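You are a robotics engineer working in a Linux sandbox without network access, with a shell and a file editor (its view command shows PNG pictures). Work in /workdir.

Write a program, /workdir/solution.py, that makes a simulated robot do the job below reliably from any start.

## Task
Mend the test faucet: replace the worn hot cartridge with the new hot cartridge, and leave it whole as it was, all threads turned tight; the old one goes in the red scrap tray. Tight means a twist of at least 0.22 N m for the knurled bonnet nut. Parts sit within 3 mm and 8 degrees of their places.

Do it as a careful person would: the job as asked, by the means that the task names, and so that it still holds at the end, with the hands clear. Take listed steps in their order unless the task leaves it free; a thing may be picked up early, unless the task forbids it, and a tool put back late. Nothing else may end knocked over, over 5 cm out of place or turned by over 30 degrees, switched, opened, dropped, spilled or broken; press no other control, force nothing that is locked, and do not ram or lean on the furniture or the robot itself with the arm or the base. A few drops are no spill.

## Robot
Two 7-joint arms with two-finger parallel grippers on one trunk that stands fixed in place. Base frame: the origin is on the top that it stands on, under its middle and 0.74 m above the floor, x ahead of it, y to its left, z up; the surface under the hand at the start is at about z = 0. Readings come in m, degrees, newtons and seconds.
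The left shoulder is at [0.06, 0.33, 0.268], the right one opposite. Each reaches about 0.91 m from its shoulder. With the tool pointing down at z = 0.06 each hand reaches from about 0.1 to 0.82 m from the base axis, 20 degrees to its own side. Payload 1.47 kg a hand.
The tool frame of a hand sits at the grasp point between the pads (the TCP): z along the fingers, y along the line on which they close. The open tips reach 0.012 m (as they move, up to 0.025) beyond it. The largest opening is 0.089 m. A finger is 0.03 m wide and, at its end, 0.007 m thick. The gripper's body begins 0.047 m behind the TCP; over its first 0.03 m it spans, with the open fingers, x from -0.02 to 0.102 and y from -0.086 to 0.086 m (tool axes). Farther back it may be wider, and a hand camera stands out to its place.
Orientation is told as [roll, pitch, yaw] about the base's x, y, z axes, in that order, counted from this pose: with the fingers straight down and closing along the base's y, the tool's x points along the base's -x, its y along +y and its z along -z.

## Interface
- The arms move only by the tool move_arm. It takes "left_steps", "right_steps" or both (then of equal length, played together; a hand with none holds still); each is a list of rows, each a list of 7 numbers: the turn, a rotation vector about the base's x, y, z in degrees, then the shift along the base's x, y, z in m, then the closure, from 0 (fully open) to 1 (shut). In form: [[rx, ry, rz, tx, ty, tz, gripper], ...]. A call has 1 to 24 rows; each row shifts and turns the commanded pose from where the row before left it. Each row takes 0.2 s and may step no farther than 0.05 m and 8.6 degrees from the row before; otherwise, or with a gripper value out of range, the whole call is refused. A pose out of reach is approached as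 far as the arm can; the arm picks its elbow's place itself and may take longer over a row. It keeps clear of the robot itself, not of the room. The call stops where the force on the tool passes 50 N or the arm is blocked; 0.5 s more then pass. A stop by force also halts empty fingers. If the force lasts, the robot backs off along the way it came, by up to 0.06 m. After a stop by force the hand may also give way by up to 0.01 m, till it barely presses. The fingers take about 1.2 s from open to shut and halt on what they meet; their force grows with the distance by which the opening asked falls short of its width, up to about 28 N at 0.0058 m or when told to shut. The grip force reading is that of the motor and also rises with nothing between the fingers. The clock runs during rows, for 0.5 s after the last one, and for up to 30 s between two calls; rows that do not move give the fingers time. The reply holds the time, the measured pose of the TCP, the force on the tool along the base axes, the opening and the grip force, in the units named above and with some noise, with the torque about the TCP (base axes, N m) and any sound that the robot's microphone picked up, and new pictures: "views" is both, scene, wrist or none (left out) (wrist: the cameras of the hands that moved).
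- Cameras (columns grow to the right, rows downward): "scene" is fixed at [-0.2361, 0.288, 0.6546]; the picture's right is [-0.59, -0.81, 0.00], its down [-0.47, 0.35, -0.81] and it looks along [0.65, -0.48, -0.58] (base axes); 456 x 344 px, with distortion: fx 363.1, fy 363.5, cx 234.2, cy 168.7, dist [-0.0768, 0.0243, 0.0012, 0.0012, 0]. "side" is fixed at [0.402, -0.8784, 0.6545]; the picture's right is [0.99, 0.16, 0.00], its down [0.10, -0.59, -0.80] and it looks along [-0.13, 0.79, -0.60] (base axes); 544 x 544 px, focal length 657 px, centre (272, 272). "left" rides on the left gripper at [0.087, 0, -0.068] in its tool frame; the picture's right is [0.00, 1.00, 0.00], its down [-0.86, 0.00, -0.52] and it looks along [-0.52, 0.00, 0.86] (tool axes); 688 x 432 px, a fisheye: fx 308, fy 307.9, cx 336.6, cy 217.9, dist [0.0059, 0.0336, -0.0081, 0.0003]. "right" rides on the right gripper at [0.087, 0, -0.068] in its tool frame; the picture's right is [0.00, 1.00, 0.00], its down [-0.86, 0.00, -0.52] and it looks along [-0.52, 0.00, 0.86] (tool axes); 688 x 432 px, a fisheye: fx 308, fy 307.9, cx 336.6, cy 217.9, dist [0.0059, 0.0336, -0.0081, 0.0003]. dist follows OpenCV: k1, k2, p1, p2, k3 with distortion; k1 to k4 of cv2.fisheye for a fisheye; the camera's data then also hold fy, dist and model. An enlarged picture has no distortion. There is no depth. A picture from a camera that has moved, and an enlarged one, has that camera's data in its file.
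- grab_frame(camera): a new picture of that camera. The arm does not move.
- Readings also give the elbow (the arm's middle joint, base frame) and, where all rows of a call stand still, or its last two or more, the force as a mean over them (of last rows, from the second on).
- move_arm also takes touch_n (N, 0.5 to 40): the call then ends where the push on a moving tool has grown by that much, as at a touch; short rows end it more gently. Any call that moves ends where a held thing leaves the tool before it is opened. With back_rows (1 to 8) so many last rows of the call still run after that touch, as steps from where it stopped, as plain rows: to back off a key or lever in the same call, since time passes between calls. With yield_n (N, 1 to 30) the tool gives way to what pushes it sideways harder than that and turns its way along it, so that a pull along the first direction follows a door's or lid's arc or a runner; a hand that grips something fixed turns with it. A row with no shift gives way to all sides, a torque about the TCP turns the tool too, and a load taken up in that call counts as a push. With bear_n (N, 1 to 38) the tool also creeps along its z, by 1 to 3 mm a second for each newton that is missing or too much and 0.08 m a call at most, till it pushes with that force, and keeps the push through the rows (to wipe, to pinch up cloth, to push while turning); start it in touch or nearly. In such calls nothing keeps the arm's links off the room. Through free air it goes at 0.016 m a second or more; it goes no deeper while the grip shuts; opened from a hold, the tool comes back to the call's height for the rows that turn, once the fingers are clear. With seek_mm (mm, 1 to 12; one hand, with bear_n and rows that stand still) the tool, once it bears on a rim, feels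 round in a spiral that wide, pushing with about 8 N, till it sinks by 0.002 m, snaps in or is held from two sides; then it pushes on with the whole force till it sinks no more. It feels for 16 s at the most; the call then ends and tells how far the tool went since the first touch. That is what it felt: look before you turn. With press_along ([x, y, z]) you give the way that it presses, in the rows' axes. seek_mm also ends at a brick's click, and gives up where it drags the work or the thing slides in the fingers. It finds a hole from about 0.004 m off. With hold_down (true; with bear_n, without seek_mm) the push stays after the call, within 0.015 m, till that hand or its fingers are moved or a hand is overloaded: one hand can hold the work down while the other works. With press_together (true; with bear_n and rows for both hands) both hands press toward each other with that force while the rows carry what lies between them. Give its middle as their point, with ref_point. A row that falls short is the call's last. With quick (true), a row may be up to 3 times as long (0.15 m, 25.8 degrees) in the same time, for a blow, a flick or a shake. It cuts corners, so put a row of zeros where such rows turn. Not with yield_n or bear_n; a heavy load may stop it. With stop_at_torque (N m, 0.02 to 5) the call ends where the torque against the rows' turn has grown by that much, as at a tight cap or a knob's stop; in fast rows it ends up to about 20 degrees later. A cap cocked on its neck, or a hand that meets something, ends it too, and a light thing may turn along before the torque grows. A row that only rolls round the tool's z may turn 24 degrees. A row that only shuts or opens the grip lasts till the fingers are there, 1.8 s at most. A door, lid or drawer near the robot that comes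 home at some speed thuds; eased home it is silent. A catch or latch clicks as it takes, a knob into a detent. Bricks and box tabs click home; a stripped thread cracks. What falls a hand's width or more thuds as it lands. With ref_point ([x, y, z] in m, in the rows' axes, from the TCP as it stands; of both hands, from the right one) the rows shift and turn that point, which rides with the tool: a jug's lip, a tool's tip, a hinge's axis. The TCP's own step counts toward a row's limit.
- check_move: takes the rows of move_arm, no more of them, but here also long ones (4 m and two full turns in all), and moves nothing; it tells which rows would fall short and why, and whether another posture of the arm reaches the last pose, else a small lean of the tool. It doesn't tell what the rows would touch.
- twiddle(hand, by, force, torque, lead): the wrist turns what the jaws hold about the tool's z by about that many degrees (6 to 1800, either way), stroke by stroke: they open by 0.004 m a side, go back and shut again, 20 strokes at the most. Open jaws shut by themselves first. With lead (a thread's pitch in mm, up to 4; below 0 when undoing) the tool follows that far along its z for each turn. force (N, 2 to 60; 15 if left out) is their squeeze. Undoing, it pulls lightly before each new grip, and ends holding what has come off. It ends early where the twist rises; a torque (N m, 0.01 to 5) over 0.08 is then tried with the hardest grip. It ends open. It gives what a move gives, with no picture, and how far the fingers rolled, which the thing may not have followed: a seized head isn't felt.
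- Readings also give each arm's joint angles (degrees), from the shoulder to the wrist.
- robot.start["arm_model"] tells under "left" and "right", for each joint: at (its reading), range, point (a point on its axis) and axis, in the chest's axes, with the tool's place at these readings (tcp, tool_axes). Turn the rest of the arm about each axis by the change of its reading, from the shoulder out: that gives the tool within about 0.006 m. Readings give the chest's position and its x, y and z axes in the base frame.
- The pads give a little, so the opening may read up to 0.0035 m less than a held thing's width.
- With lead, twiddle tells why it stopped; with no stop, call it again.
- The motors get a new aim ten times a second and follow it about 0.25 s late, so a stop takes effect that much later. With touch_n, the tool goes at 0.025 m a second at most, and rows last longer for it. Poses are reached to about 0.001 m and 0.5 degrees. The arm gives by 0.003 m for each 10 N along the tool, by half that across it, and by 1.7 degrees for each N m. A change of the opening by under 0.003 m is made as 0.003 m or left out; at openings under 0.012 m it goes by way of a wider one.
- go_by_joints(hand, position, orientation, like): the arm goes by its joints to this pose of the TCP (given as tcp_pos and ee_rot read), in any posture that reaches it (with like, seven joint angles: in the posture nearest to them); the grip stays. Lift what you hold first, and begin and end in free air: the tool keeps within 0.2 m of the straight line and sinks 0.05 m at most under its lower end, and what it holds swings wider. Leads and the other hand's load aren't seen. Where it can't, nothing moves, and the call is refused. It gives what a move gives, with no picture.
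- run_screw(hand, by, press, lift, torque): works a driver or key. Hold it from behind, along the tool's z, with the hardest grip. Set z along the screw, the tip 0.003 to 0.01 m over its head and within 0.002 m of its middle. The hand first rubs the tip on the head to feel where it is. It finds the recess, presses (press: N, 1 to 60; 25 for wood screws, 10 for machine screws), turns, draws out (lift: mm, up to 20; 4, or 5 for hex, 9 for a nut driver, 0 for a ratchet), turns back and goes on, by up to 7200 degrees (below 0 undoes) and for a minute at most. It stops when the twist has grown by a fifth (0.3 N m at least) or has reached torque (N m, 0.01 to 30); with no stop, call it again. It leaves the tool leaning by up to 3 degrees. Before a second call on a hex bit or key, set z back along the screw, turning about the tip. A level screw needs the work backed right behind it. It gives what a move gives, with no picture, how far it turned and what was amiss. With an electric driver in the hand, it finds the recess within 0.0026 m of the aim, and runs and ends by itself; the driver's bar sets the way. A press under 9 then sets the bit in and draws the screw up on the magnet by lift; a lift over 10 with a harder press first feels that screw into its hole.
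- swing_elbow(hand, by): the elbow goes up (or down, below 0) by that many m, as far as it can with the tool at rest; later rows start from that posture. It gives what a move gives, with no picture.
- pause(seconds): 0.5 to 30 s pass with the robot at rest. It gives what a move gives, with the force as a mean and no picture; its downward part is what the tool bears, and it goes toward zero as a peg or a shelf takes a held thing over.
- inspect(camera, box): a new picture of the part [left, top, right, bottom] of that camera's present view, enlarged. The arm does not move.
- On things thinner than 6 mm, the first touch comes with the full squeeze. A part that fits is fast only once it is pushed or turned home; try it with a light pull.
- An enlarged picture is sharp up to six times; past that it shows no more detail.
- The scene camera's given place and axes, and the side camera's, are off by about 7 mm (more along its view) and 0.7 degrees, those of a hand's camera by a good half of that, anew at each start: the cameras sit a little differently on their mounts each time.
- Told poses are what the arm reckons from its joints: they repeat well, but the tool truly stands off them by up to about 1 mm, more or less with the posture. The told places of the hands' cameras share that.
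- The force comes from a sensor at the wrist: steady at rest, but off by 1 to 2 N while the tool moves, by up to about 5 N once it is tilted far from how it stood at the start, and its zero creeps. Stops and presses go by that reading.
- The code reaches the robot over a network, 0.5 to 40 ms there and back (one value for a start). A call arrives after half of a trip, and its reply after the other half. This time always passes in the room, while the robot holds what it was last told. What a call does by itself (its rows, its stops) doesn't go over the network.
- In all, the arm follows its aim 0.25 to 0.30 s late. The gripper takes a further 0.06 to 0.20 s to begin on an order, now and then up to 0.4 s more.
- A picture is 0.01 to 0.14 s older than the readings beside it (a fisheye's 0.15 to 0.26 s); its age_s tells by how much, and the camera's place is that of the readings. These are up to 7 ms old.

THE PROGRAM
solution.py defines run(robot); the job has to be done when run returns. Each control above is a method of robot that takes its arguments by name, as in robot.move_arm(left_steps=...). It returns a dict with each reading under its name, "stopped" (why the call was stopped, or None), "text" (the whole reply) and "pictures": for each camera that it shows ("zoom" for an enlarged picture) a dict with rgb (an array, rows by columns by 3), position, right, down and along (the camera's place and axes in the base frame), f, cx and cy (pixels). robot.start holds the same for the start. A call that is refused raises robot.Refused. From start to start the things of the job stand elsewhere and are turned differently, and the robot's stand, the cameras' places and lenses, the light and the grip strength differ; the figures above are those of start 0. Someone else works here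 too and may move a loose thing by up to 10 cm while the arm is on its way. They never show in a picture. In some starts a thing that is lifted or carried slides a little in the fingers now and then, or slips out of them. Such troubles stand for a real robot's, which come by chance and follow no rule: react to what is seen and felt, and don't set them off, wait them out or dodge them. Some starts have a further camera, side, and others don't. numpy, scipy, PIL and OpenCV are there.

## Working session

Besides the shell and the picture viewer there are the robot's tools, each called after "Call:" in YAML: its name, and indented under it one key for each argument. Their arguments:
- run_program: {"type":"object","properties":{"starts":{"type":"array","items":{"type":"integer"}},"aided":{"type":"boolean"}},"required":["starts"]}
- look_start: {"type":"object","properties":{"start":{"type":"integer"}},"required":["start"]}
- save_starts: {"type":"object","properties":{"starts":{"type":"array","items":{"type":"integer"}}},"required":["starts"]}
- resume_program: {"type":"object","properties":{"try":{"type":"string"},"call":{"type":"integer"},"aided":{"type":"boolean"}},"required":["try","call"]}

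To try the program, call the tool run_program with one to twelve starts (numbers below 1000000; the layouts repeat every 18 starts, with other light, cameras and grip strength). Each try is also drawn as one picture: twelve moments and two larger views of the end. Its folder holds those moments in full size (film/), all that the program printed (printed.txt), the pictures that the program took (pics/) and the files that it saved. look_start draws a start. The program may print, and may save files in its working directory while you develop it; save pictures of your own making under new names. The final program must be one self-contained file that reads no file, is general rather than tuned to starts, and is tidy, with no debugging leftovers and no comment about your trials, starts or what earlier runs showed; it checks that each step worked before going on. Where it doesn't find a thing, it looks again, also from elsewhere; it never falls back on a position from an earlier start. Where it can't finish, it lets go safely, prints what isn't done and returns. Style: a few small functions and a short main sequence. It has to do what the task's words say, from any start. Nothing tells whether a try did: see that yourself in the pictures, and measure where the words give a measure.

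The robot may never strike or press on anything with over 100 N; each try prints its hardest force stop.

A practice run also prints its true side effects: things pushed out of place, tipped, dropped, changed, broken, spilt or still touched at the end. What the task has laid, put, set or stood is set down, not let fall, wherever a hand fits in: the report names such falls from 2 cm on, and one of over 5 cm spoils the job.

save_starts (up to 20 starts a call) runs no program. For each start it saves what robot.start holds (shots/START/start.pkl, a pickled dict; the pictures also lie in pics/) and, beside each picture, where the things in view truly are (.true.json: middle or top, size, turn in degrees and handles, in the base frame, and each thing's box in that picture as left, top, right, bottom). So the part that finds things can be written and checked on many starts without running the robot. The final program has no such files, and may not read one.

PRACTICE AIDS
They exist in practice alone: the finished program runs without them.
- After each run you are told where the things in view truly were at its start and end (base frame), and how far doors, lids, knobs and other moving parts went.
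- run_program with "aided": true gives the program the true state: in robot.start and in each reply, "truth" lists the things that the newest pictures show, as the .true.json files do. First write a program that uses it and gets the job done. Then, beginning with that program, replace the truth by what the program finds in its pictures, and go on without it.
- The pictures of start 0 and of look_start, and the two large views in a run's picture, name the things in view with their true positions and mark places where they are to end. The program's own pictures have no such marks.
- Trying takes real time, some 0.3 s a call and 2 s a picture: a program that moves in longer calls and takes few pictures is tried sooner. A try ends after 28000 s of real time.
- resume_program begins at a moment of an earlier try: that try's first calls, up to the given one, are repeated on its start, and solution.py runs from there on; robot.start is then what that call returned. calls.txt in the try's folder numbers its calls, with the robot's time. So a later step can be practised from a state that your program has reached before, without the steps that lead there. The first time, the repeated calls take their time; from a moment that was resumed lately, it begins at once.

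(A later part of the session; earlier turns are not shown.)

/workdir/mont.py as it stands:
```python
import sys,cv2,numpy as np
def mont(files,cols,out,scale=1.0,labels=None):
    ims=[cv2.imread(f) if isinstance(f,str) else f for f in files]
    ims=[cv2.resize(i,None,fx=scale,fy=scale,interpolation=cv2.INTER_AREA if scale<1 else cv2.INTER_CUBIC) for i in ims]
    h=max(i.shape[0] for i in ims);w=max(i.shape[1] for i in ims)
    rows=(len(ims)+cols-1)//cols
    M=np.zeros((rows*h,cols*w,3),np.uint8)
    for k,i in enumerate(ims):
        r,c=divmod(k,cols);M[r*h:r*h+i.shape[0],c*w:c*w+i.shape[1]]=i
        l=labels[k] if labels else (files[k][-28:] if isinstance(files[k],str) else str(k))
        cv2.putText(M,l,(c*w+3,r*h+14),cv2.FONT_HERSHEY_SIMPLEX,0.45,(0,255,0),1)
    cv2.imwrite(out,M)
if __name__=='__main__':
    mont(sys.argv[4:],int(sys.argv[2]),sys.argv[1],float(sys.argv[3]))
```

View /workdir/view/a.png

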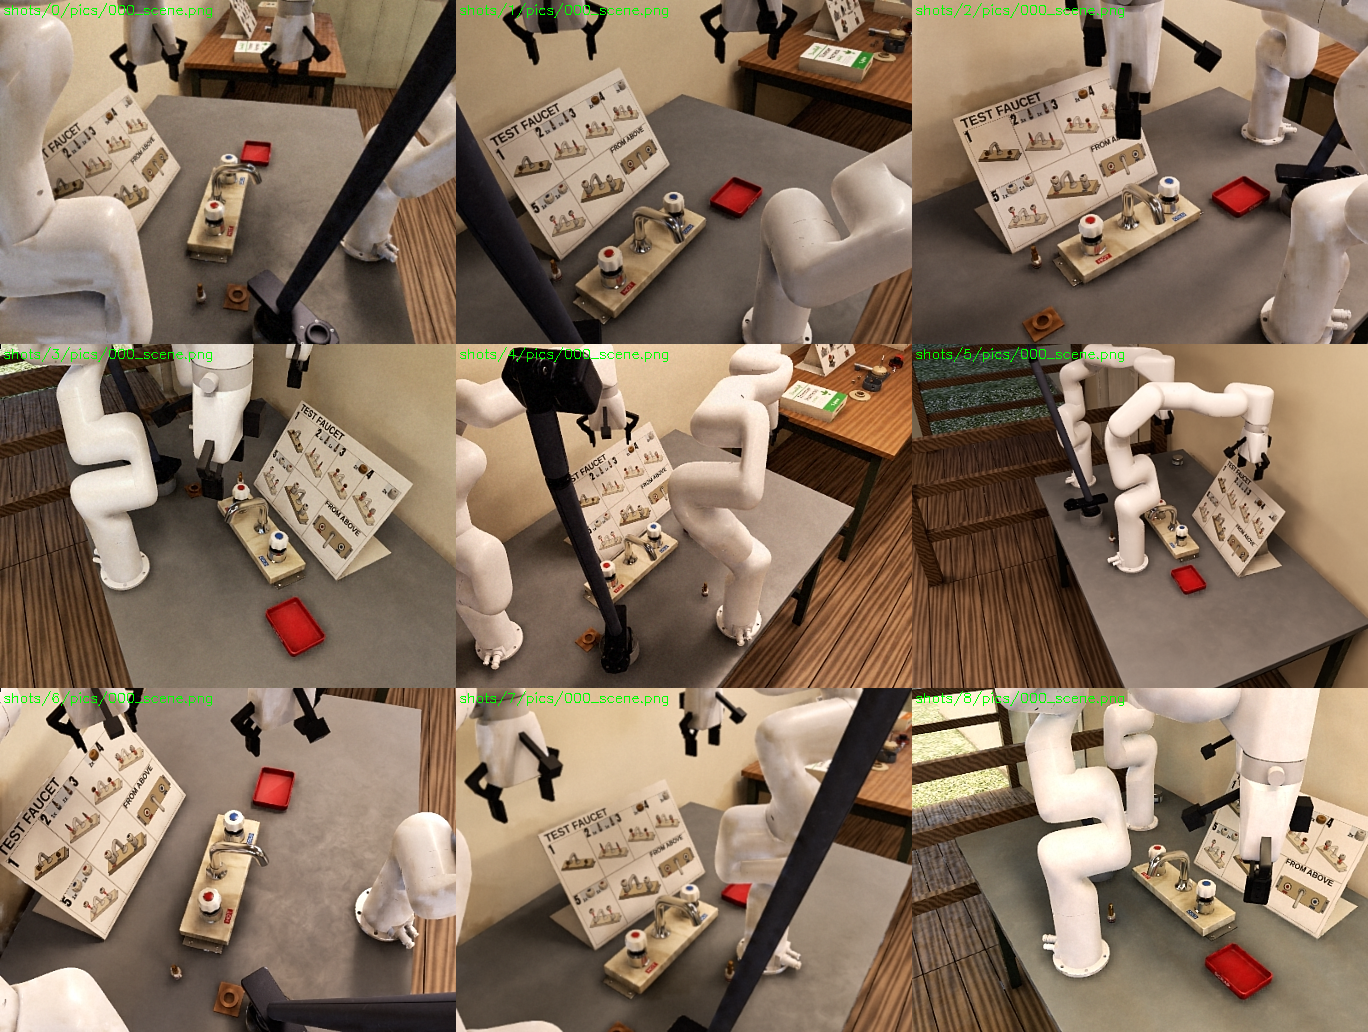

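View /workdir/view/b.png

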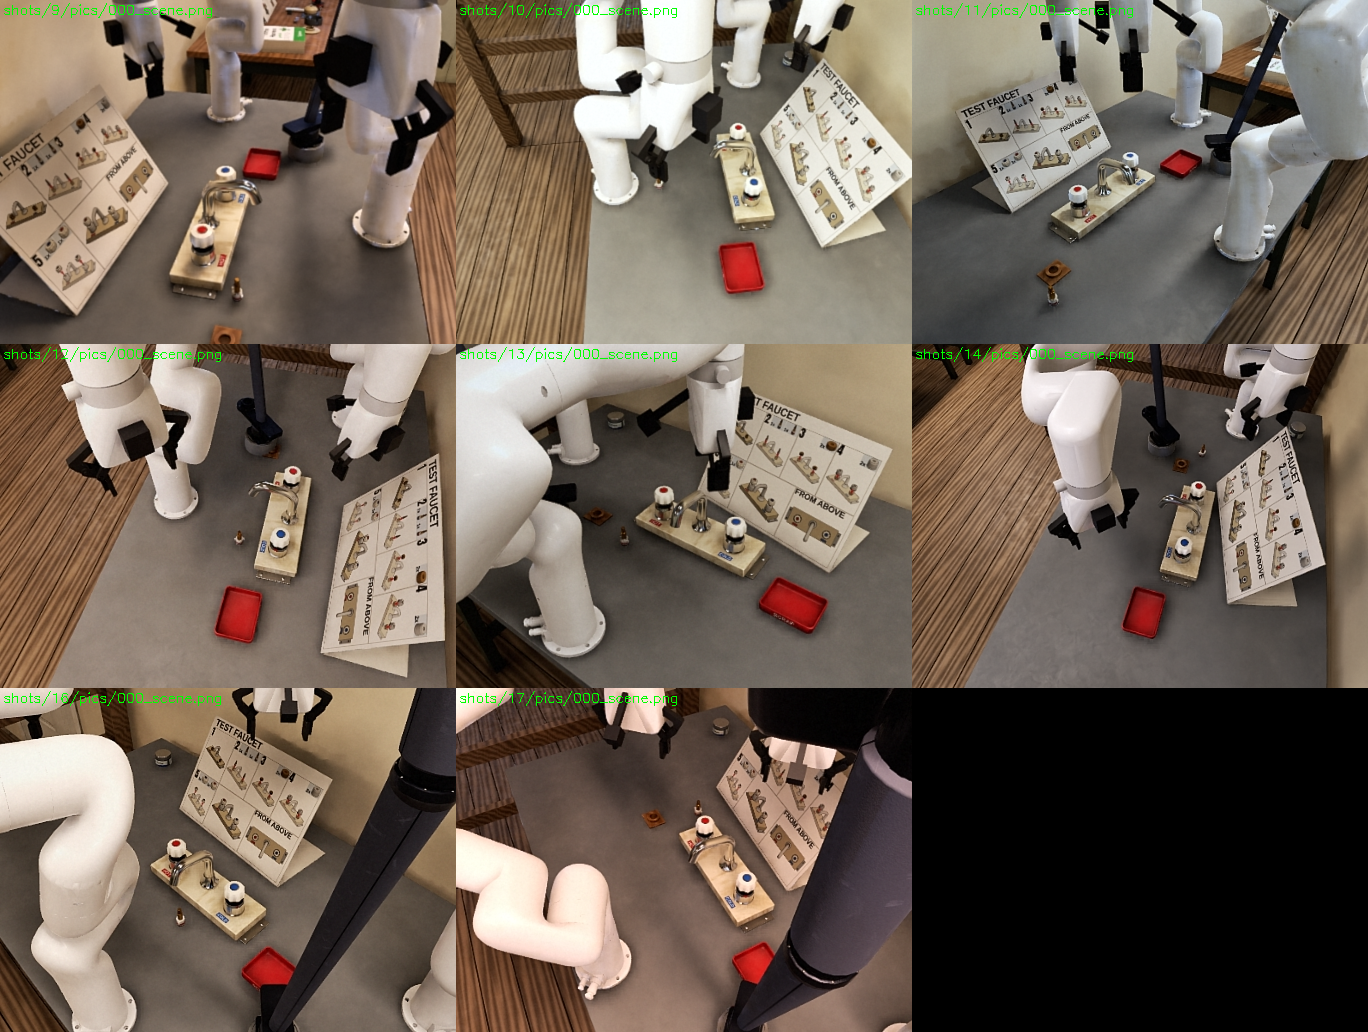

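```bash
cd /workdir; cat > solution.py <<'E'
def run(robot):
    r=robot.inspect(camera='side',box=[324,55,544,334]); print(r['text']); print({k:v for k,v in r['pictures']['zoom'].items() if k!='rgb'}, r['pictures']['zoom']['rgb'].shape)
    r=robot.inspect(camera='left',box=[276,10,680,400]); print({k:v for k,v in r['pictures']['zoom'].items() if k!='rgb'}, r['pictures']['zoom']['rgb'].shape)
    robot.inspect(camera='left',box=[430,130,640,300])
    robot.inspect(camera='left',box=[290,200,480,380])
    robot.inspect(camera='left',box=[410,15,570,150])
    robot.inspect(camera='left',box=[270,80,480,270])
    robot.inspect(camera='side',box=[160,190,250,280])
    robot.inspect(camera='side',box=[240,210,330,300])
    robot.inspect(camera='side',box=[330,280,420,370])
    robot.inspect(camera='scene',box=[185,265,265,325])
E
```

```text
(no output)
```

Call:
run_program:
  starts: [0]
  aided: true

```text
start 0: the program ran to its end; ended at 0 s after 10 calls; force stops 0; side effects: none; picture: runs/002_start0/film.png
truly, at the start (base frame, m): hot cartridge middle [0.15, 0.081, 0.028], turned 33.0 degrees; trim sleeve middle [0.283, -0.042, 0.048], turned -45.0 degrees; trim sleeve middle [0.424, -0.184, 0.048], turned -45.0 degrees; hot knob middle [0.283, -0.042, 0.092], turned -45.0 degrees; cold knob middle [0.424, -0.184, 0.092], turned -45.0 degrees; red scrap tray top [0.509, -0.353, 0.004], turned -45.0 degrees; leaflet middle [0.53, 0.108, 0.133], turned -51.0 degrees; red scrap tray middle [0.509, -0.353, 0.011], turned -45.0 degrees
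truly, at the end (base frame, m): hot cartridge middle [0.15, 0.081, 0.028], turned 33.0 degrees; trim sleeve middle [0.283, -0.042, 0.048], turned -45.0 degrees; trim sleeve middle [0.424, -0.184, 0.048], turned -45.0 degrees; hot knob middle [0.283, -0.042, 0.092], turned -45.0 degrees; cold knob middle [0.424, -0.184, 0.092], turned -45.0 degrees; red scrap tray top [0.509, -0.353, 0.004], turned -45.0 degrees; leaflet middle [0.53, 0.108, 0.133], turned -51.0 degrees; red scrap tray middle [0.509, -0.353, 0.011], turned -45.0 degrees
1.95 times; it has an f, cx and cy of its own
{'position': array([ 0.402 , -0.8784,  0.6545]), 'right': array([0.9868, 0.1618, 0.    ]), 'down': array([ 0.0966, -0.5893, -0.8021]), 'along': array([-0.1298,  0.7916, -0.5972]), 'f': 1281.7, 'cx': 13.6, 'cy': 423.1, 'age_s': 0.107} (544, 544, 3)
{'position': array([ 0.376, -0.011,  0.423]), 'right': array([-9.e-04,  1.e+00, -7.e-04]), 'down': array([0.8549, 0.0011, 0.5186]), 'along': array([ 5.186e-01, -1.000e-04, -8.549e-01]), 'f': 160.4, 'cx': 343.9, 'cy': 343.9, 'age_s': 0.194} (688, 688, 3)
```

```bash
cd /workdir; ls -R runs/002_start0; cat runs/002_start0/printed.txt; cat runs/002_start0/calls.txt
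```

```text
runs/002_start0:
calls.txt
film
film.png
pics
printed.txt
solution.py

runs/002_start0/film:
00_0s.png
01_0s.png
02_0s.png
03_0s.png
04_0s.png
05_0s.png
06_0s.png
07_0s.png
08_0s.png
09_0s.png
10_0s.png
11_0s.png

runs/002_start0/pics:
000_left.json
000_left.png
000_right.json
000_right.png
000_scene.json
000_scene.png
000_side.json
000_side.png
001_zoom.json
001_zoom.png
002_zoom.json
002_zoom.png
003_zoom.json
003_zoom.png
004_zoom.json
004_zoom.png
005_zoom.json
005_zoom.png
006_zoom.json
006_zoom.png
007_zoom.json
007_zoom.png
008_zoom.json
008_zoom.png
009_zoom.json
009_zoom.png
010_zoom.json
010_zoom.png
1.95 times; it has an f, cx and cy of its own
{'position': array([ 0.402 , -0.8784,  0.6545]), 'right': array([0.9868, 0.1618, 0.    ]), 'down': array([ 0.0966, -0.5893, -0.8021]), 'along': array([-0.1298,  0.7916, -0.5972]), 'f': 1281.7, 'cx': 13.6, 'cy': 423.1, 'age_s': 0.107} (544, 544, 3)
{'position': array([ 0.376, -0.011,  0.423]), 'right': array([-9.e-04,  1.e+00, -7.e-04]), 'down': array([0.8549, 0.0011, 0.5186]), 'along': array([ 5.186e-01, -1.000e-04, -8.549e-01]), 'f': 160.4, 'cx': 343.9, 'cy': 343.9, 'age_s': 0.194} (688, 688, 3)
1 0.1 s inspect
2 0.1 s inspect
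3 0.1 s inspect
4 0.2 s inspect
5 0.2 s inspect
6 0.3 s inspect
7 0.3 s inspect
8 0.4 s inspect
9 0.4 s inspect
10 0.5 s inspect
```

```bash
cd /workdir; P=runs/002_start0/pics; cat $P/003_zoom.json; python3 - <<'E'
import cv2
from mont import mont
P='runs/002_start0/pics/'
mont([cv2.rotate(cv2.imread(P+f'00{i}_zoom.png'),cv2.ROTATE_180) for i in (3,4,5,6)],2,'view/a.png')
mont([P+f'{i:03d}_zoom.png' for i in (1,7,8,9,10,2)],3,'view/b.png')
E
```

```text
{"position": [0.376, -0.011, 0.423], "right": [-0.0008, 1.0, -0.0007], "down": [0.855, 0.001, 0.5186], "along": [0.5186, -0.0001, -0.855], "f": 590.5, "cx": -184.8, "cy": 352.8, "age_s": 0.211}
```

View /workdir/view/a.png

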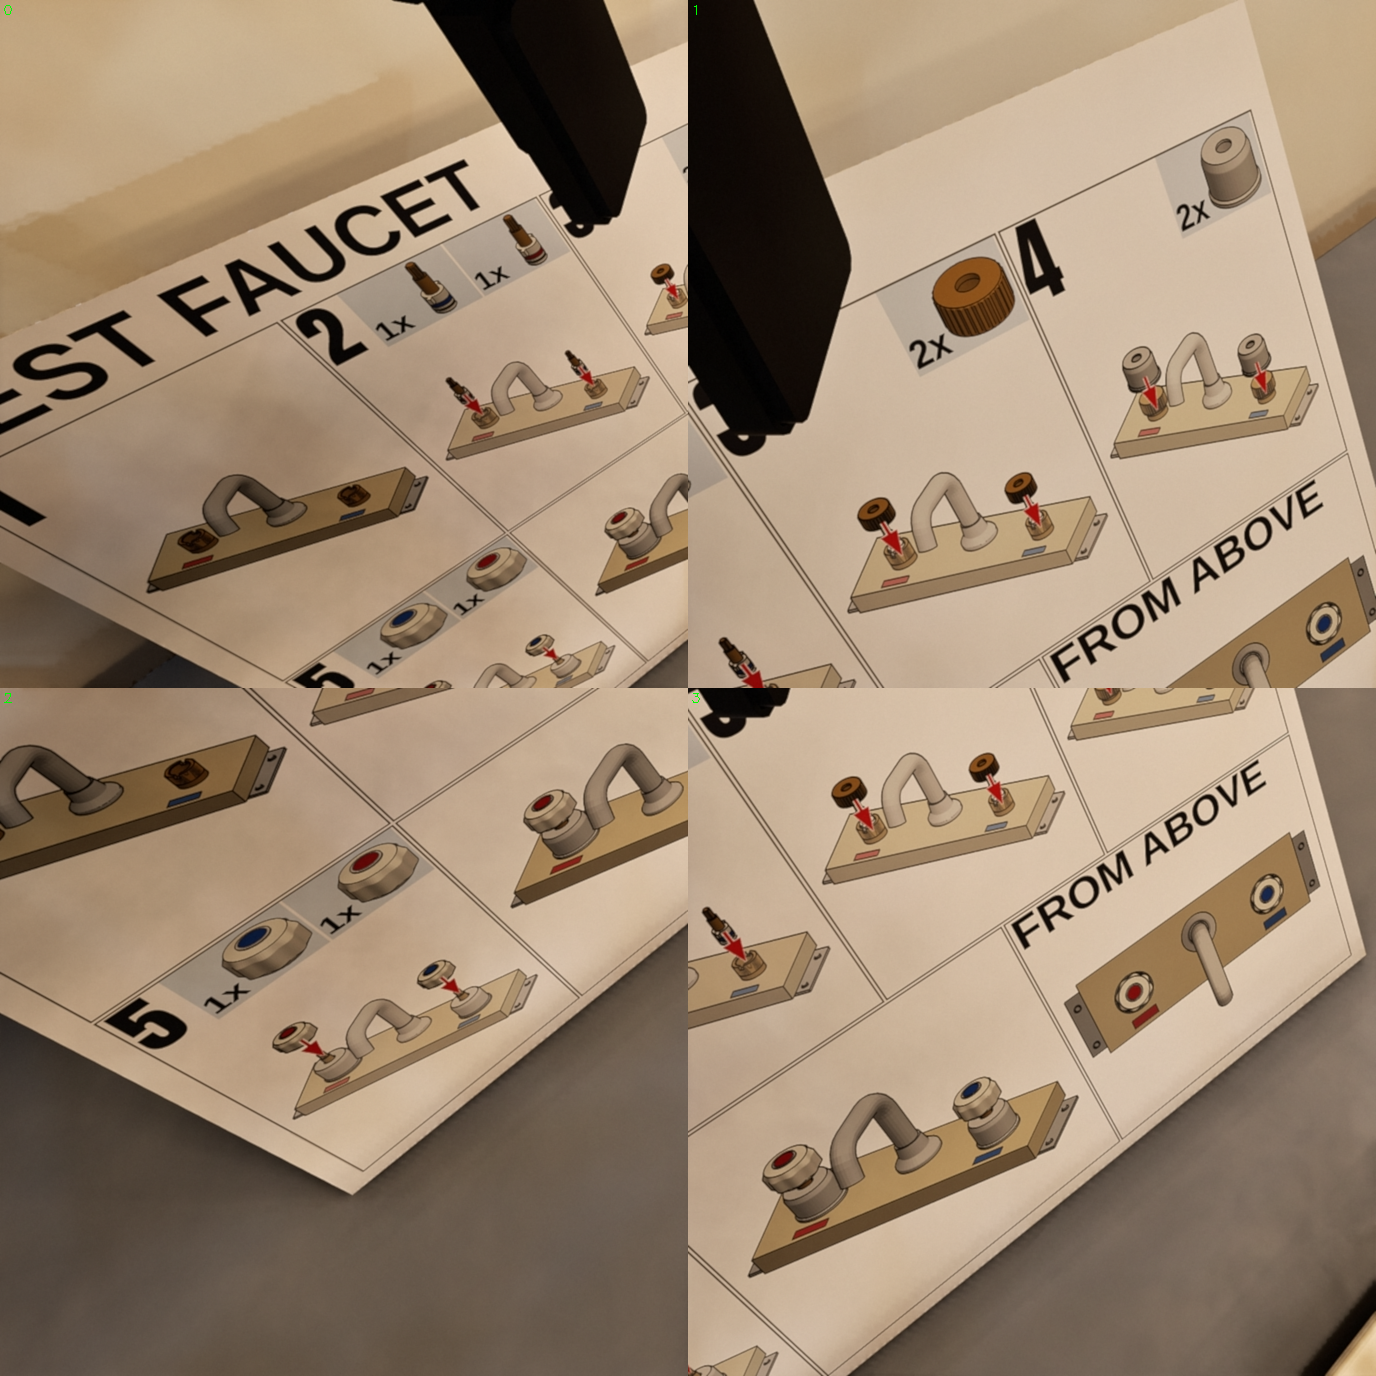

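View /workdir/view/b.png

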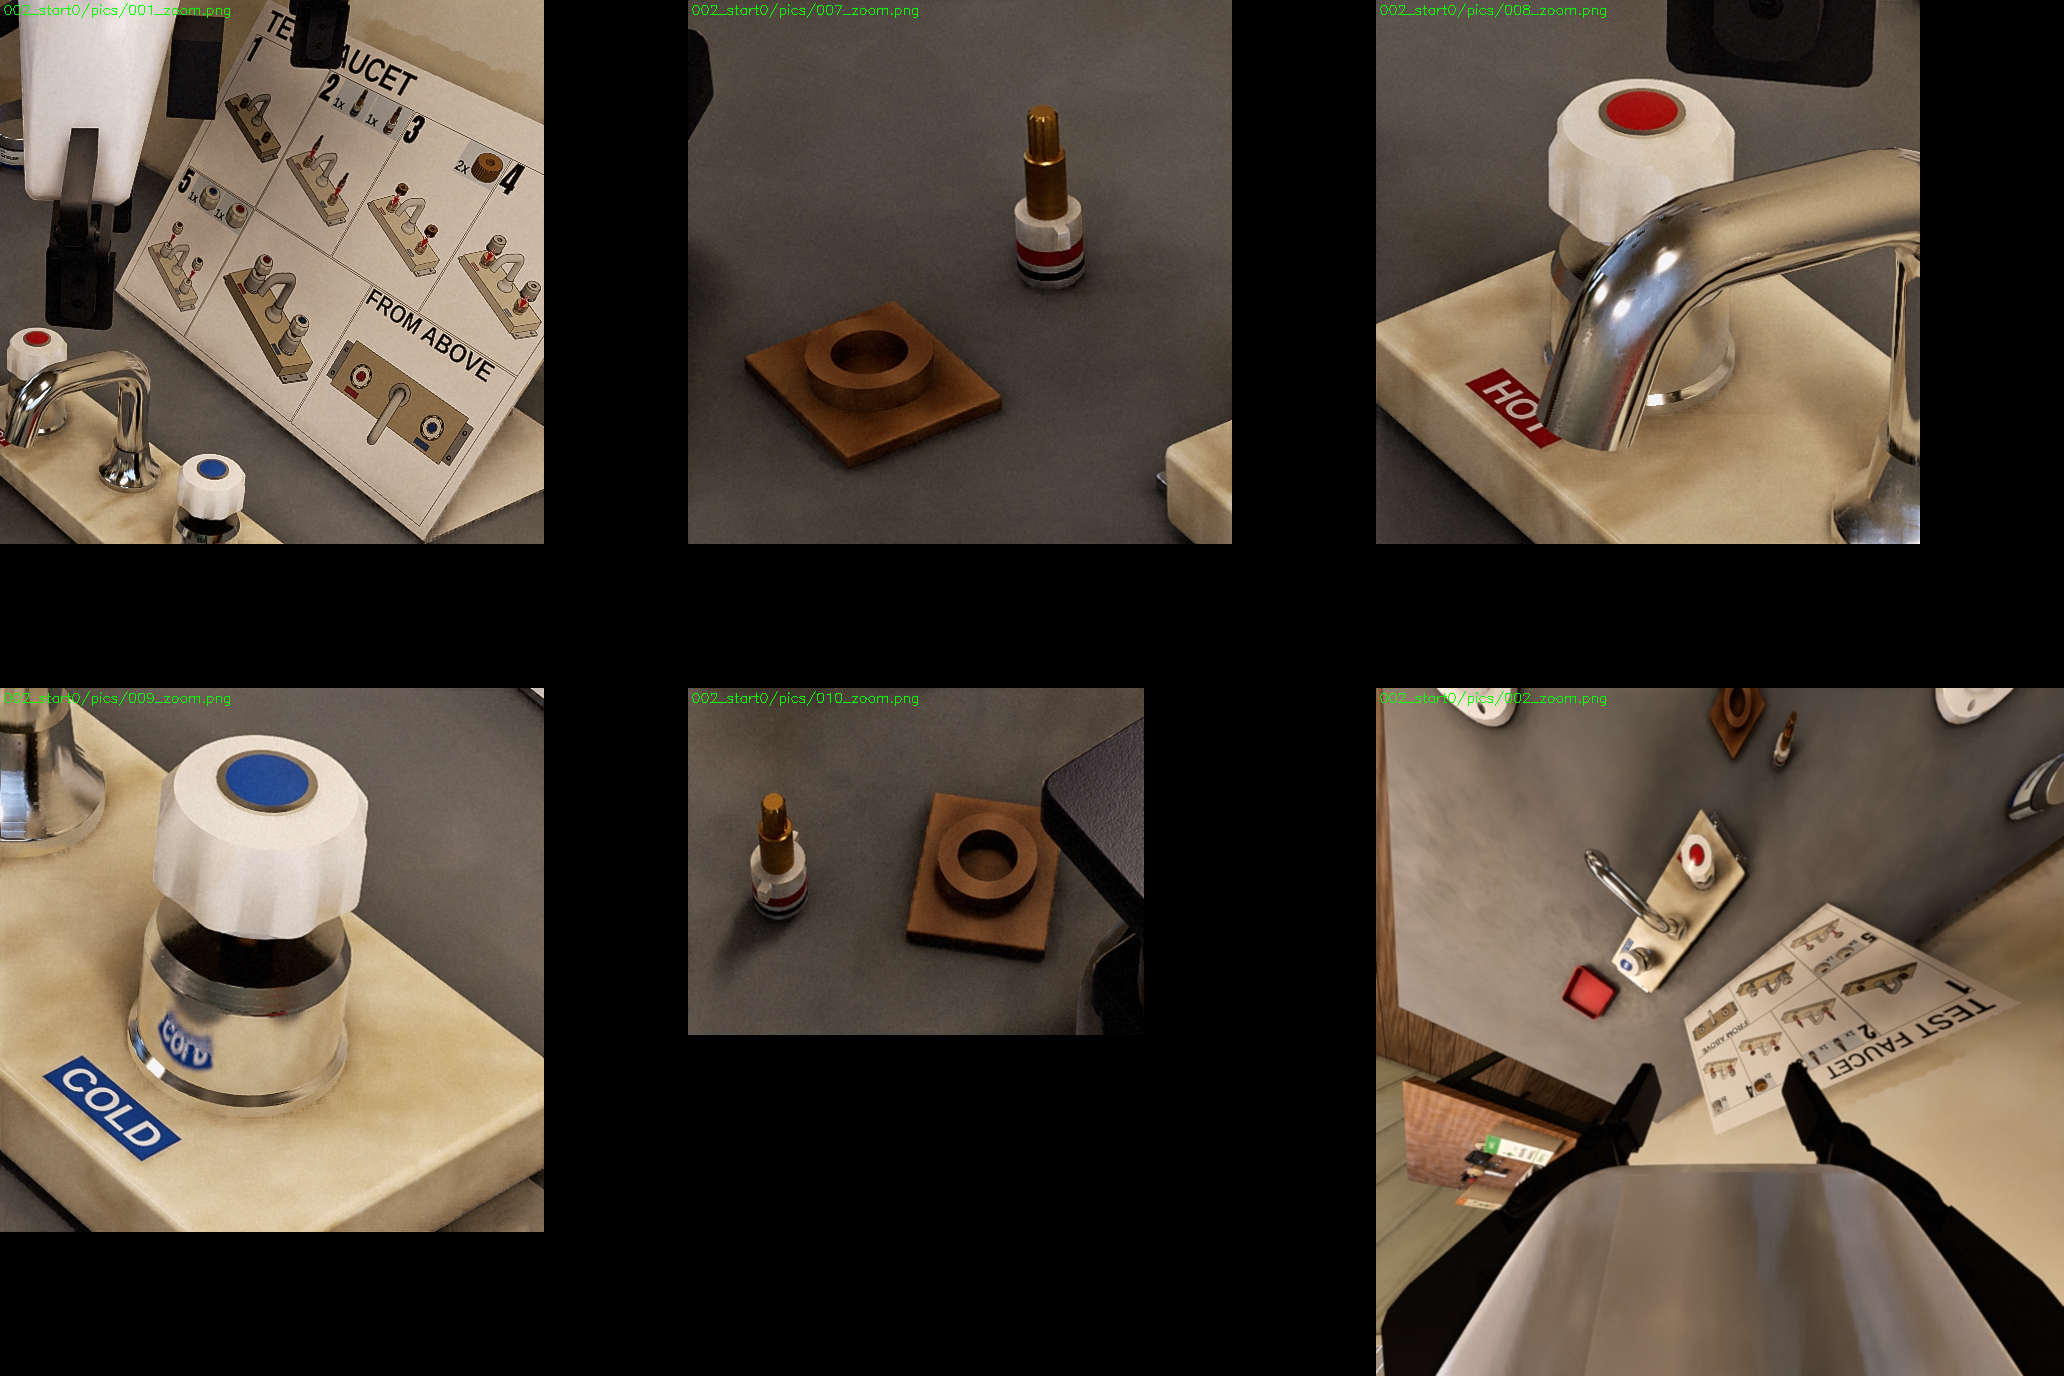

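```bash
cd /workdir; mkdir -p dev; cat > dev/lib0.py <<'E'
import numpy as np, cv2, pickle, math
from scipy.spatial.transform import Rotation as Rot
np.set_printoptions(precision=4,suppress=True,linewidth=160)
R0=np.diag([-1.,1,-1])
def rotm(yaw,roll=0,pitch=0): return Rot.from_euler('xyz',[roll,pitch,yaw],degrees=True).as_matrix()@R0
class Hand:
    def __init__(s,robot,side,state):
        s.robot,s.side,s.st=robot,side,state
        s.grip=0.0 if s.width>0.085 else 1.0
    @property
    def r(s): return s.st['r']
    @property
    def pos(s): return np.array(s.r[s.side+'_tcp_pos'])
    @property
    def rpy(s): return np.array(s.r[s.side+'_ee_rot'])
    @property
    def R(s): return Rot.from_euler('xyz',s.rpy,degrees=True).as_matrix()@R0
    @property
    def width(s): return s.r[s.side+'_width']
    @property
    def F(s): return np.array(s.r[s.side+'_wrist_force'])
    @property
    def T(s): return np.array(s.r[s.side+'_ft_torque'])
    def show(s,tag=''):
        r=s.r
        extra=[l for l in r['text'].split('\n') if not l.startswith(('left_','right_','chest','clock','truth'))]
        print(tag,'t=%.1f'%r['clock'],s.pos,s.rpy,'F',s.F,'T',s.T,'w',s.width,'gf',r[s.side+'_grasp_force'],'j',r[s.side+'_joint angles'],'stop',r['stopped'],extra)
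    def rows(s,rows,tag='',**k):
        s.st['r']=s.robot.move_arm(**{s.side+'_steps':[list(map(float,r)) for r in rows]},**k); s.show(tag); return s.r
    def call(s,name,tag='',**k):
        s.st['r']=getattr(s.robot,name)(**k); s.show(name+' '+tag); return s.r
    def go(s,p=None,yaw=None,step=0.03,turn=8,tag='',R=None,**k):
        d=np.zeros(3) if p is None else np.array(p)-s.pos
        if R is None and yaw is not None: R=rotm(yaw)
        w=np.zeros(3) if R is None else Rot.from_matrix(R@s.R.T).as_rotvec(degrees=True)
        n=max(1,int(np.ceil(max(np.linalg.norm(d)/step,np.linalg.norm(w)/turn))))
        rows=[[*(w/n),*(d/n),s.grip]]*n
        for i in range(0,n,24):
            r=s.rows(rows[i:i+24],tag,**k)
            if r['stopped']: break
        return r
    def by(s,d,rz=0,n=1,tag='',**k):
        return s.rows([[0,0,rz/n,*(np.array(d)/n),s.grip]]*n,tag,**k)
    def jaws(s,g,n=1,tag='jaws',**k):
        s.grip=g; return s.rows([[0]*6+[g]]*n,tag,**k)
    def open(s,w,**k): return s.jaws(1-w/0.089,**k)
    def zoom(s,p,half=0.04,cam=None):
        c=s.pos+s.R@np.array([0.087,0,-0.068]); 
        A=s.R@np.array([[0,1,0],[-0.855,0,-0.5185],[-0.5185,0,0.855]]).T
        q=A.T@(np.array(p)-c); th=math.atan2(np.hypot(q[0],q[1]),q[2]); f=308
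        u=336.6+f*th*q[0]/np.hypot(q[0],q[1]); v=217.9+f*th*q[1]/np.hypot(q[0],q[1]); h=f*half/np.linalg.norm(q)
        box=[int(max(0,u-h)),int(max(0,v-h)),int(min(688,u+h)),int(min(432,v+h))]
        r=s.robot.inspect(camera=s.side,box=box); return r
def setup(robot):
    st={'r':robot.start}
    return Hand(robot,'left',st),Hand(robot,'right',st)
def truth(r):
    for t in r.get('truth',[]): print('   T',t)
E
cat > dev/e1.py <<'E'
def run(robot):
    L,R=setup(robot)
    print(type(robot.start['truth']))
    L.go([0.3,0.35,0.38],yaw=30)
    H=np.array([0.283,-0.042,0])
    R.go(H+[0,0,0.25],yaw=-45)
    R.go(H+[0,0,0.15],yaw=-45,views='wrist')
    R.zoom(H+[0,0,0.09])
    R.open(0.065)
    R.go(H+[0,0,0.095],yaw=-45,views='both',step=0.01)
    R.zoom(H+[0,0,0.08])
    R.jaws(1,n=3)
    R.call('pause',seconds=0.5)
    for i in range(10):
        R.by([0,0,0.002])
    R.by([0,0,0.03],n=3,views='both')
    print(R.r['truth'])
    R.zoom(H+[0,0,0.08])
    robot.inspect(camera='side',box=[240,190,330,280])
    robot.inspect(camera='scene',box=[175,180,255,240])
E
cat dev/lib0.py dev/e1.py > solution.py
```

```text
(no output)
```

Call:
run_program:
  starts: [0]
  aided: true

```text
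start 0: the program ran to its end; ended at 23 s after 23 calls; force stops 0; side effects: faucet hot knob is still touched; picture: runs/003_start0/film.png
truly, at the start (base frame, m): hot cartridge middle [0.15, 0.081, 0.028], turned 33.0 degrees; trim sleeve middle [0.283, -0.042, 0.048], turned -45.0 degrees; trim sleeve middle [0.424, -0.184, 0.048], turned -45.0 degrees; hot knob middle [0.283, -0.042, 0.092], turned -45.0 degrees; cold knob middle [0.424, -0.184, 0.092], turned -45.0 degrees; red scrap tray top [0.509, -0.353, 0.004], turned -45.0 degrees; leaflet middle [0.53, 0.108, 0.133], turned -51.0 degrees; red scrap tray middle [0.509, -0.353, 0.011], turned -45.0 degrees
truly, at the end (base frame, m): hot cartridge middle [0.15, 0.081, 0.028], turned 33.0 degrees; trim sleeve middle [0.283, -0.042, 0.048], turned -45.0 degrees; cold cartridge middle [0.424, -0.184, 0.062], turned -45.0 degrees; trim sleeve middle [0.424, -0.184, 0.048], turned -45.0 degrees; knurled bonnet nut middle [0.283, -0.042, 0.051], turned -45.0 degrees; hot knob middle [0.283, -0.042, 0.143], turned -45.0 degrees; cold knob middle [0.424, -0.184, 0.092], turned -45.0 degrees; worn hot cartridge middle [0.283, -0.042, 0.062], turned -45.0 degrees; red scrap tray top [0.509, -0.353, 0.004], turned -45.0 degrees; leaflet middle [0.53, 0.108, 0.133], turned -51.0 degrees; faucet grease tin middle [0.184, 0.495, 0.02], turned -45.0 degrees; red scrap tray middle [0.509, -0.353, 0.011], turned -45.0 degrees
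 -100.0]"]
 t=19.9 [ 0.2834 -0.0417  0.1113] [ -0.1   0.2 -45.1] F [ 0.   0.2 -0.6] T [-0.03  0.01  0.  ] w 0.0455 gf 27.8 j [60.4, -9.2, -8.3, 148.0, -1.7, 41.1, -81.5] stop None ["right joints allow a turn about the tool's z of: [260.0, -100.0]"]
 t=20.6 [ 0.2833 -0.0415  0.1132] [ -0.1   0.2 -45.1] F [-0.3  0.1 -0.6] T [-0.01 -0.04  0.  ] w 0.0455 gf 27.7 j [60.4, -9.4, -8.3, 147.9, -1.7, 41.6, -81.5] stop None ["right joints allow a turn about the tool's z of: [260.0, -100.0]"]
 t=21.4 [ 0.2831 -0.0416  0.115 ] [ -0.1   0.2 -45.1] F [-0.1 -0.4 -0.6] T [ 0.06 -0.01  0.  ] w 0.0455 gf 27.2 j [60.3, -9.7, -8.3, 147.8, -1.7, 41.9, -81.4] stop None ["right joints allow a turn about the tool's z of: [260.0, -100.0]"]
 t=22.6 [ 0.2826 -0.0418  0.1449] [ -0.1   0.2 -45.1] F [-0.3 -0.1 -0.5] T [ 0.   -0.04  0.  ] w 0.0455 gf 27.4 j [60.0, -13.5, -7.8, 145.7, -2.1, 47.8, -81.0] stop None ["right joints allow a turn about the tool's z of: [260.0, -100.0]"]
[{'name': 'hot cartridge', 'centre': [0.15, 0.081, 0.028], 'size': [0.019, 0.027, 0.056], 'yaw': 33.0, 'tilt': 0, 'foot_top_z': [0.0, 0.056]}, {'name': 'trim sleeve', 'centre': [0.283, -0.042, 0.048], 'size': [0.046, 0.046, 0.035], 'yaw': -45.0, 'tilt': 0, 'foot_top_z': [0.03, 0.065]}, {'name': 'cold cartridge', 'centre': [0.424, -0.184, 0.062], 'size': [0.019, 0.027, 0.056], 'yaw': -45.0, 'tilt': 0, 'foot_top_z': [0.034, 0.09]}, {'name': 'trim sleeve', 'centre': [0.424, -0.184, 0.048], 'size': [0.046, 0.046, 0.035], 'yaw': -45.0, 'tilt': 0, 'foot_top_z': [0.03, 0.065]}, {'name': 'hot knob', 'centre': [0.283, -0.042, 0.143], 'size': [0.046, 0.046, 0.031], 'yaw': -45.0, 'tilt': 0, 'foot_top_z': [0.127, 0.158]}, {'name': 'cold knob', 'centre': [0.424, -0.184, 0.092], 'size': [0.046, 0.046, 0.031], 'yaw': -45.0, 'tilt': 0, 'foot_top_z':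 [0.077, 0.108]}, {'name': 'worn hot cartridge', 'centre': [0.283, -0.042, 0.062], 'size': [0.019, 0.027, 0.056], 'yaw': -45.0, 'tilt': 0, 'foot_top_z': [0.034, 0.09]}, {'name': 'red scrap tray', 'top': [0.509, -0.353, 0.004], 'size': [0.114, 0.084], 'yaw': -45.0}, {'name': 'leaflet', 'centre': [0.53, 0.108, 0.133], 'size': [0.42, 0.193, 0.265], 'yaw': -51.0, 'tilt': 0, 'foot_top_z': [0.0, 0.265]}, {'name': 'faucet grease tin', 'centre': [0.184, 0.495, 0.02], 'size': [0.056, 0.056, 0.04], 'yaw': -45.0, 'tilt': 0, 'foot_top_z': [0.0, 0.04]}, {'name': 'red scrap tray', 'centre': [0.509, -0.353, 0.011], 'size': [0.12, 0.09, 0.022], 'yaw': -45.0, 'tilt': 0, 'foot_top_z': [0.0, 0.022]}]
```

```bash
cd /workdir; cut -c1-260 runs/003_start0/printed.txt | head -30; ls runs/003_start0/pics/*.png; cat runs/003_start0/calls.txt | tail -5; python3 mont.py view/a.png 3 0.8 $(ls runs/003_start0/pics/*.png | grep -v /000_ | grep -v left)
```

```text
<class 'list'>
 t=3.4 [0.2999 0.3505 0.3803] [-0.3  0.1 29.8] F [-0.1  0.1 -0.1] T [-0.02 -0.01  0.01] w 0.0887 gf 0.1 j [8.2, -45.0, -7.5, 128.3, -5.0, 96.4, -147.9] stop None ["left joints allow a turn about the tool's z of: [120.0, -360.0]"]
 t=6.2 [ 0.2823 -0.0424  0.2497] [  0.1  -0.3 -44.9] F [-0.2 -0.2  0. ] T [ 0.04 -0.04  0.  ] w 0.0887 gf 0.2 j [61.4, -21.6, -7.9, 134.5, -3.5, 66.9, -79.7] stop None ["right joints allow a turn about the tool's z of: [300.0, -150.0]"]
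 t=7.5 [ 0.2835 -0.0423  0.1499] [ -0.2   0.2 -44.9] F [ 0.  -0.1  0.1] T [ 0.01 -0.01  0.  ] w 0.0887 gf 0.0 j [60.8, -14.0, -8.6, 145.3, -2.5, 48.8, -81.1] stop None ["right joints allow a turn about the tool's z of: [300.0, -100.0]"]
jaws t=8.8 [ 0.2835 -0.0423  0.1501] [ -0.1   0.2 -45.1] F [ 0.  -0.2 -0.1] T [0.02 0.   0.  ] w 0.0648 gf 0.0 j [60.7, -14.1, -8.6, 145.3, -2.5, 48.7, -80.9] stop None ["right joints allow a turn about the tool's z of: [300.0, -100.0]"]
 t=10.6 [ 0.2827 -0.0421  0.0945] [ -0.1   0.2 -45.1] F [-0.1  0.1  0.2] T [-0.02 -0.01  0.  ] w 0.0648 gf 0.0 j [60.6, -6.8, -8.6, 149.0, -1.3, 37.8, -81.8] stop None ["right joints allow a turn about the tool's z of: [260.0, -90.0]"]
jaws t=12.5 [ 0.2826 -0.0421  0.0947] [ -0.1   0.2 -45.1] F [-0.2  0.   0.4] T [ 0.   -0.03  0.01] w 0.0455 gf 27.7 j [60.6, -6.9, -8.6, 149.1, -1.3, 37.8, -81.8] stop None ["right joints allow a turn about the tool's z of: [260.0, -90.0]"]
pause  t=13.5 [ 0.2826 -0.0421  0.0947] [ -0.1   0.2 -45.1] F [-0.2  0.   0.5] T [ 0.   -0.03  0.01] w 0.0455 gf 27.2 j [60.6, -6.9, -8.6, 149.1, -1.3, 37.8, -81.8] stop None []
 t=14.3 [ 0.2826 -0.0421  0.0947] [ -0.1   0.2 -45.1] F [ 1.3  2.2 -5. ] T [ 0.01 -0.03  0.01] w 0.0455 gf 28.0 j [60.6, -6.9, -8.6, 149.0, -1.3, 37.8, -81.8] stop None ["right joints allow a turn about the tool's z of: [260.0, -100.0]"]
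 t=15.1 [ 0.2827 -0.0423  0.0987] [ -0.2   0.2 -45.1] F [ 0.   0.3 -0.4] T [-0.05  0.01  0.  ] w 0.0455 gf 27.7 j [60.6, -7.4, -8.5, 148.8, -1.4, 38.7, -81.7] stop None ["right joints allow a turn about the tool's z of: [260.0, -100.0]", 'heard: pop']
 t=15.9 [ 0.2833 -0.0417  0.1008] [ -0.1   0.2 -45.1] F [ 0.   0.  -0.5] T [-0.03  0.01  0.01] w 0.0455 gf 27.1 j [60.5, -7.6, -8.5, 148.6, -1.4, 39.0, -81.7] stop None ["right joints allow a turn about the tool's z of: [260.0, -100.0]"]
 t=16.7 [ 0.2833 -0.0415  0.1027] [ -0.1   0.2 -45.1] F [-0.3 -0.1 -0.4] T [-0.01 -0.03  0.  ] w 0.0455 gf 27.4 j [60.5, -7.9, -8.5, 148.5, -1.5, 39.4, -81.6] stop None ["right joints allow a turn about the tool's z of: [260.0, -100.0]"]
 t=17.5 [ 0.2833 -0.0416  0.1046] [ -0.1   0.2 -45.1] F [-0.1 -0.1 -0.3] T [-0.02  0.01  0.  ] w 0.0455 gf 27.7 j [60.5, -8.2, -8.4, 148.4, -1.5, 39.8, -81.6] stop None ["right joints allow a turn about the tool's z of: [260.0, -100.0]"]
 t=18.3 [ 0.2832 -0.0418  0.1074] [ -0.1   0.2 -45.1] F [ 0.   0.  -0.9] T [-0.01  0.01  0.  ] w 0.0455 gf 27.4 j [60.5, -8.6, -8.4, 148.3, -1.6, 40.4, -81.5] stop None ["right joints allow a turn about the tool's z of: [260.0, -100.0]"]
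 t=19.1 [ 0.2833 -0.0418  0.1093] [ -0.1   0.2 -45.1] F [-0.1  0.2 -0.6] T [-0.03 -0.01  0.  ] w 0.0455 gf 27.6 j [60.4, -8.9, -8.4, 148.1, -1.6, 40.7, -81.5] stop None ["right joints allow a turn about the tool's z of: [260.0, -100.0]"]
 t=19.9 [ 0.2834 -0.0417  0.1113] [ -0.1   0.2 -45.1] F [ 0.   0.2 -0.6] T [-0.03  0.01  0.  ] w 0.0455 gf 27.8 j [60.4, -9.2, -8.3, 148.0, -1.7, 41.1, -81.5] stop None ["right joints allow a turn about the tool's z of: [260.0, -100.0]"]
 t=20.6 [ 0.2833 -0.0415  0.1132] [ -0.1   0.2 -45.1] F [-0.3  0.1 -0.6] T [-0.01 -0.04  0.  ] w 0.0455 gf 27.7 j [60.4, -9.4, -8.3, 147.9, -1.7, 41.6, -81.5] stop None ["right joints allow a turn about the tool's z of: [260.0, -100.0]"]
 t=21.4 [ 0.2831 -0.0416  0.115 ] [ -0.1   0.2 -45.1] F [-0.1 -0.4 -0.6] T [ 0.06 -0.01  0.  ] w 0.0455 gf 27.2 j [60.3, -9.7, -8.3, 147.8, -1.7, 41.9, -81.4] stop None ["right joints allow a turn about the tool's z of: [260.0, -100.0]"]
 t=22.6 [ 0.2826 -0.0418  0.1449] [ -0.1   0.2 -45.1] F [-0.3 -0.1 -0.5] T [ 0.   -0.04  0.  ] w 0.0455 gf 27.4 j [60.0, -13.5, -7.8, 145.7, -2.1, 47.8, -81.0] stop None ["right joints allow a turn about the tool's z of: [260.0, -100.0]"]
[{'name': 'hot cartridge', 'centre': [0.15, 0.081, 0.028], 'size': [0.019, 0.027, 0.056], 'yaw': 33.0, 'tilt': 0, 'foot_top_z': [0.0, 0.056]}, {'name': 'trim sleeve', 'centre': [0.283, -0.042, 0.048], 'size': [0.046, 0.046, 0.035], 'yaw': -45.0, 'tilt': 0, 'fo
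runs/003_start0/pics/000_left.png
runs/003_start0/pics/000_right.png
runs/003_start0/pics/000_scene.png
runs/003_start0/pics/000_side.png
runs/003_start0/pics/004_right.png
runs/003_start0/pics/005_zoom.png
runs/003_start0/pics/007_right.png
runs/003_start0/pics/007_scene.png
runs/003_start0/pics/008_zoom.png
runs/003_start0/pics/023_right.png
runs/003_start0/pics/023_scene.png
runs/003_start0/pics/024_zoom.png
runs/003_start0/pics/025_zoom.png
runs/003_start0/pics/026_zoom.png
19 21.4 s move_arm
20 22.6 s move_arm
21 22.7 s inspect
22 22.7 s inspect
23 22.8 s inspect
```

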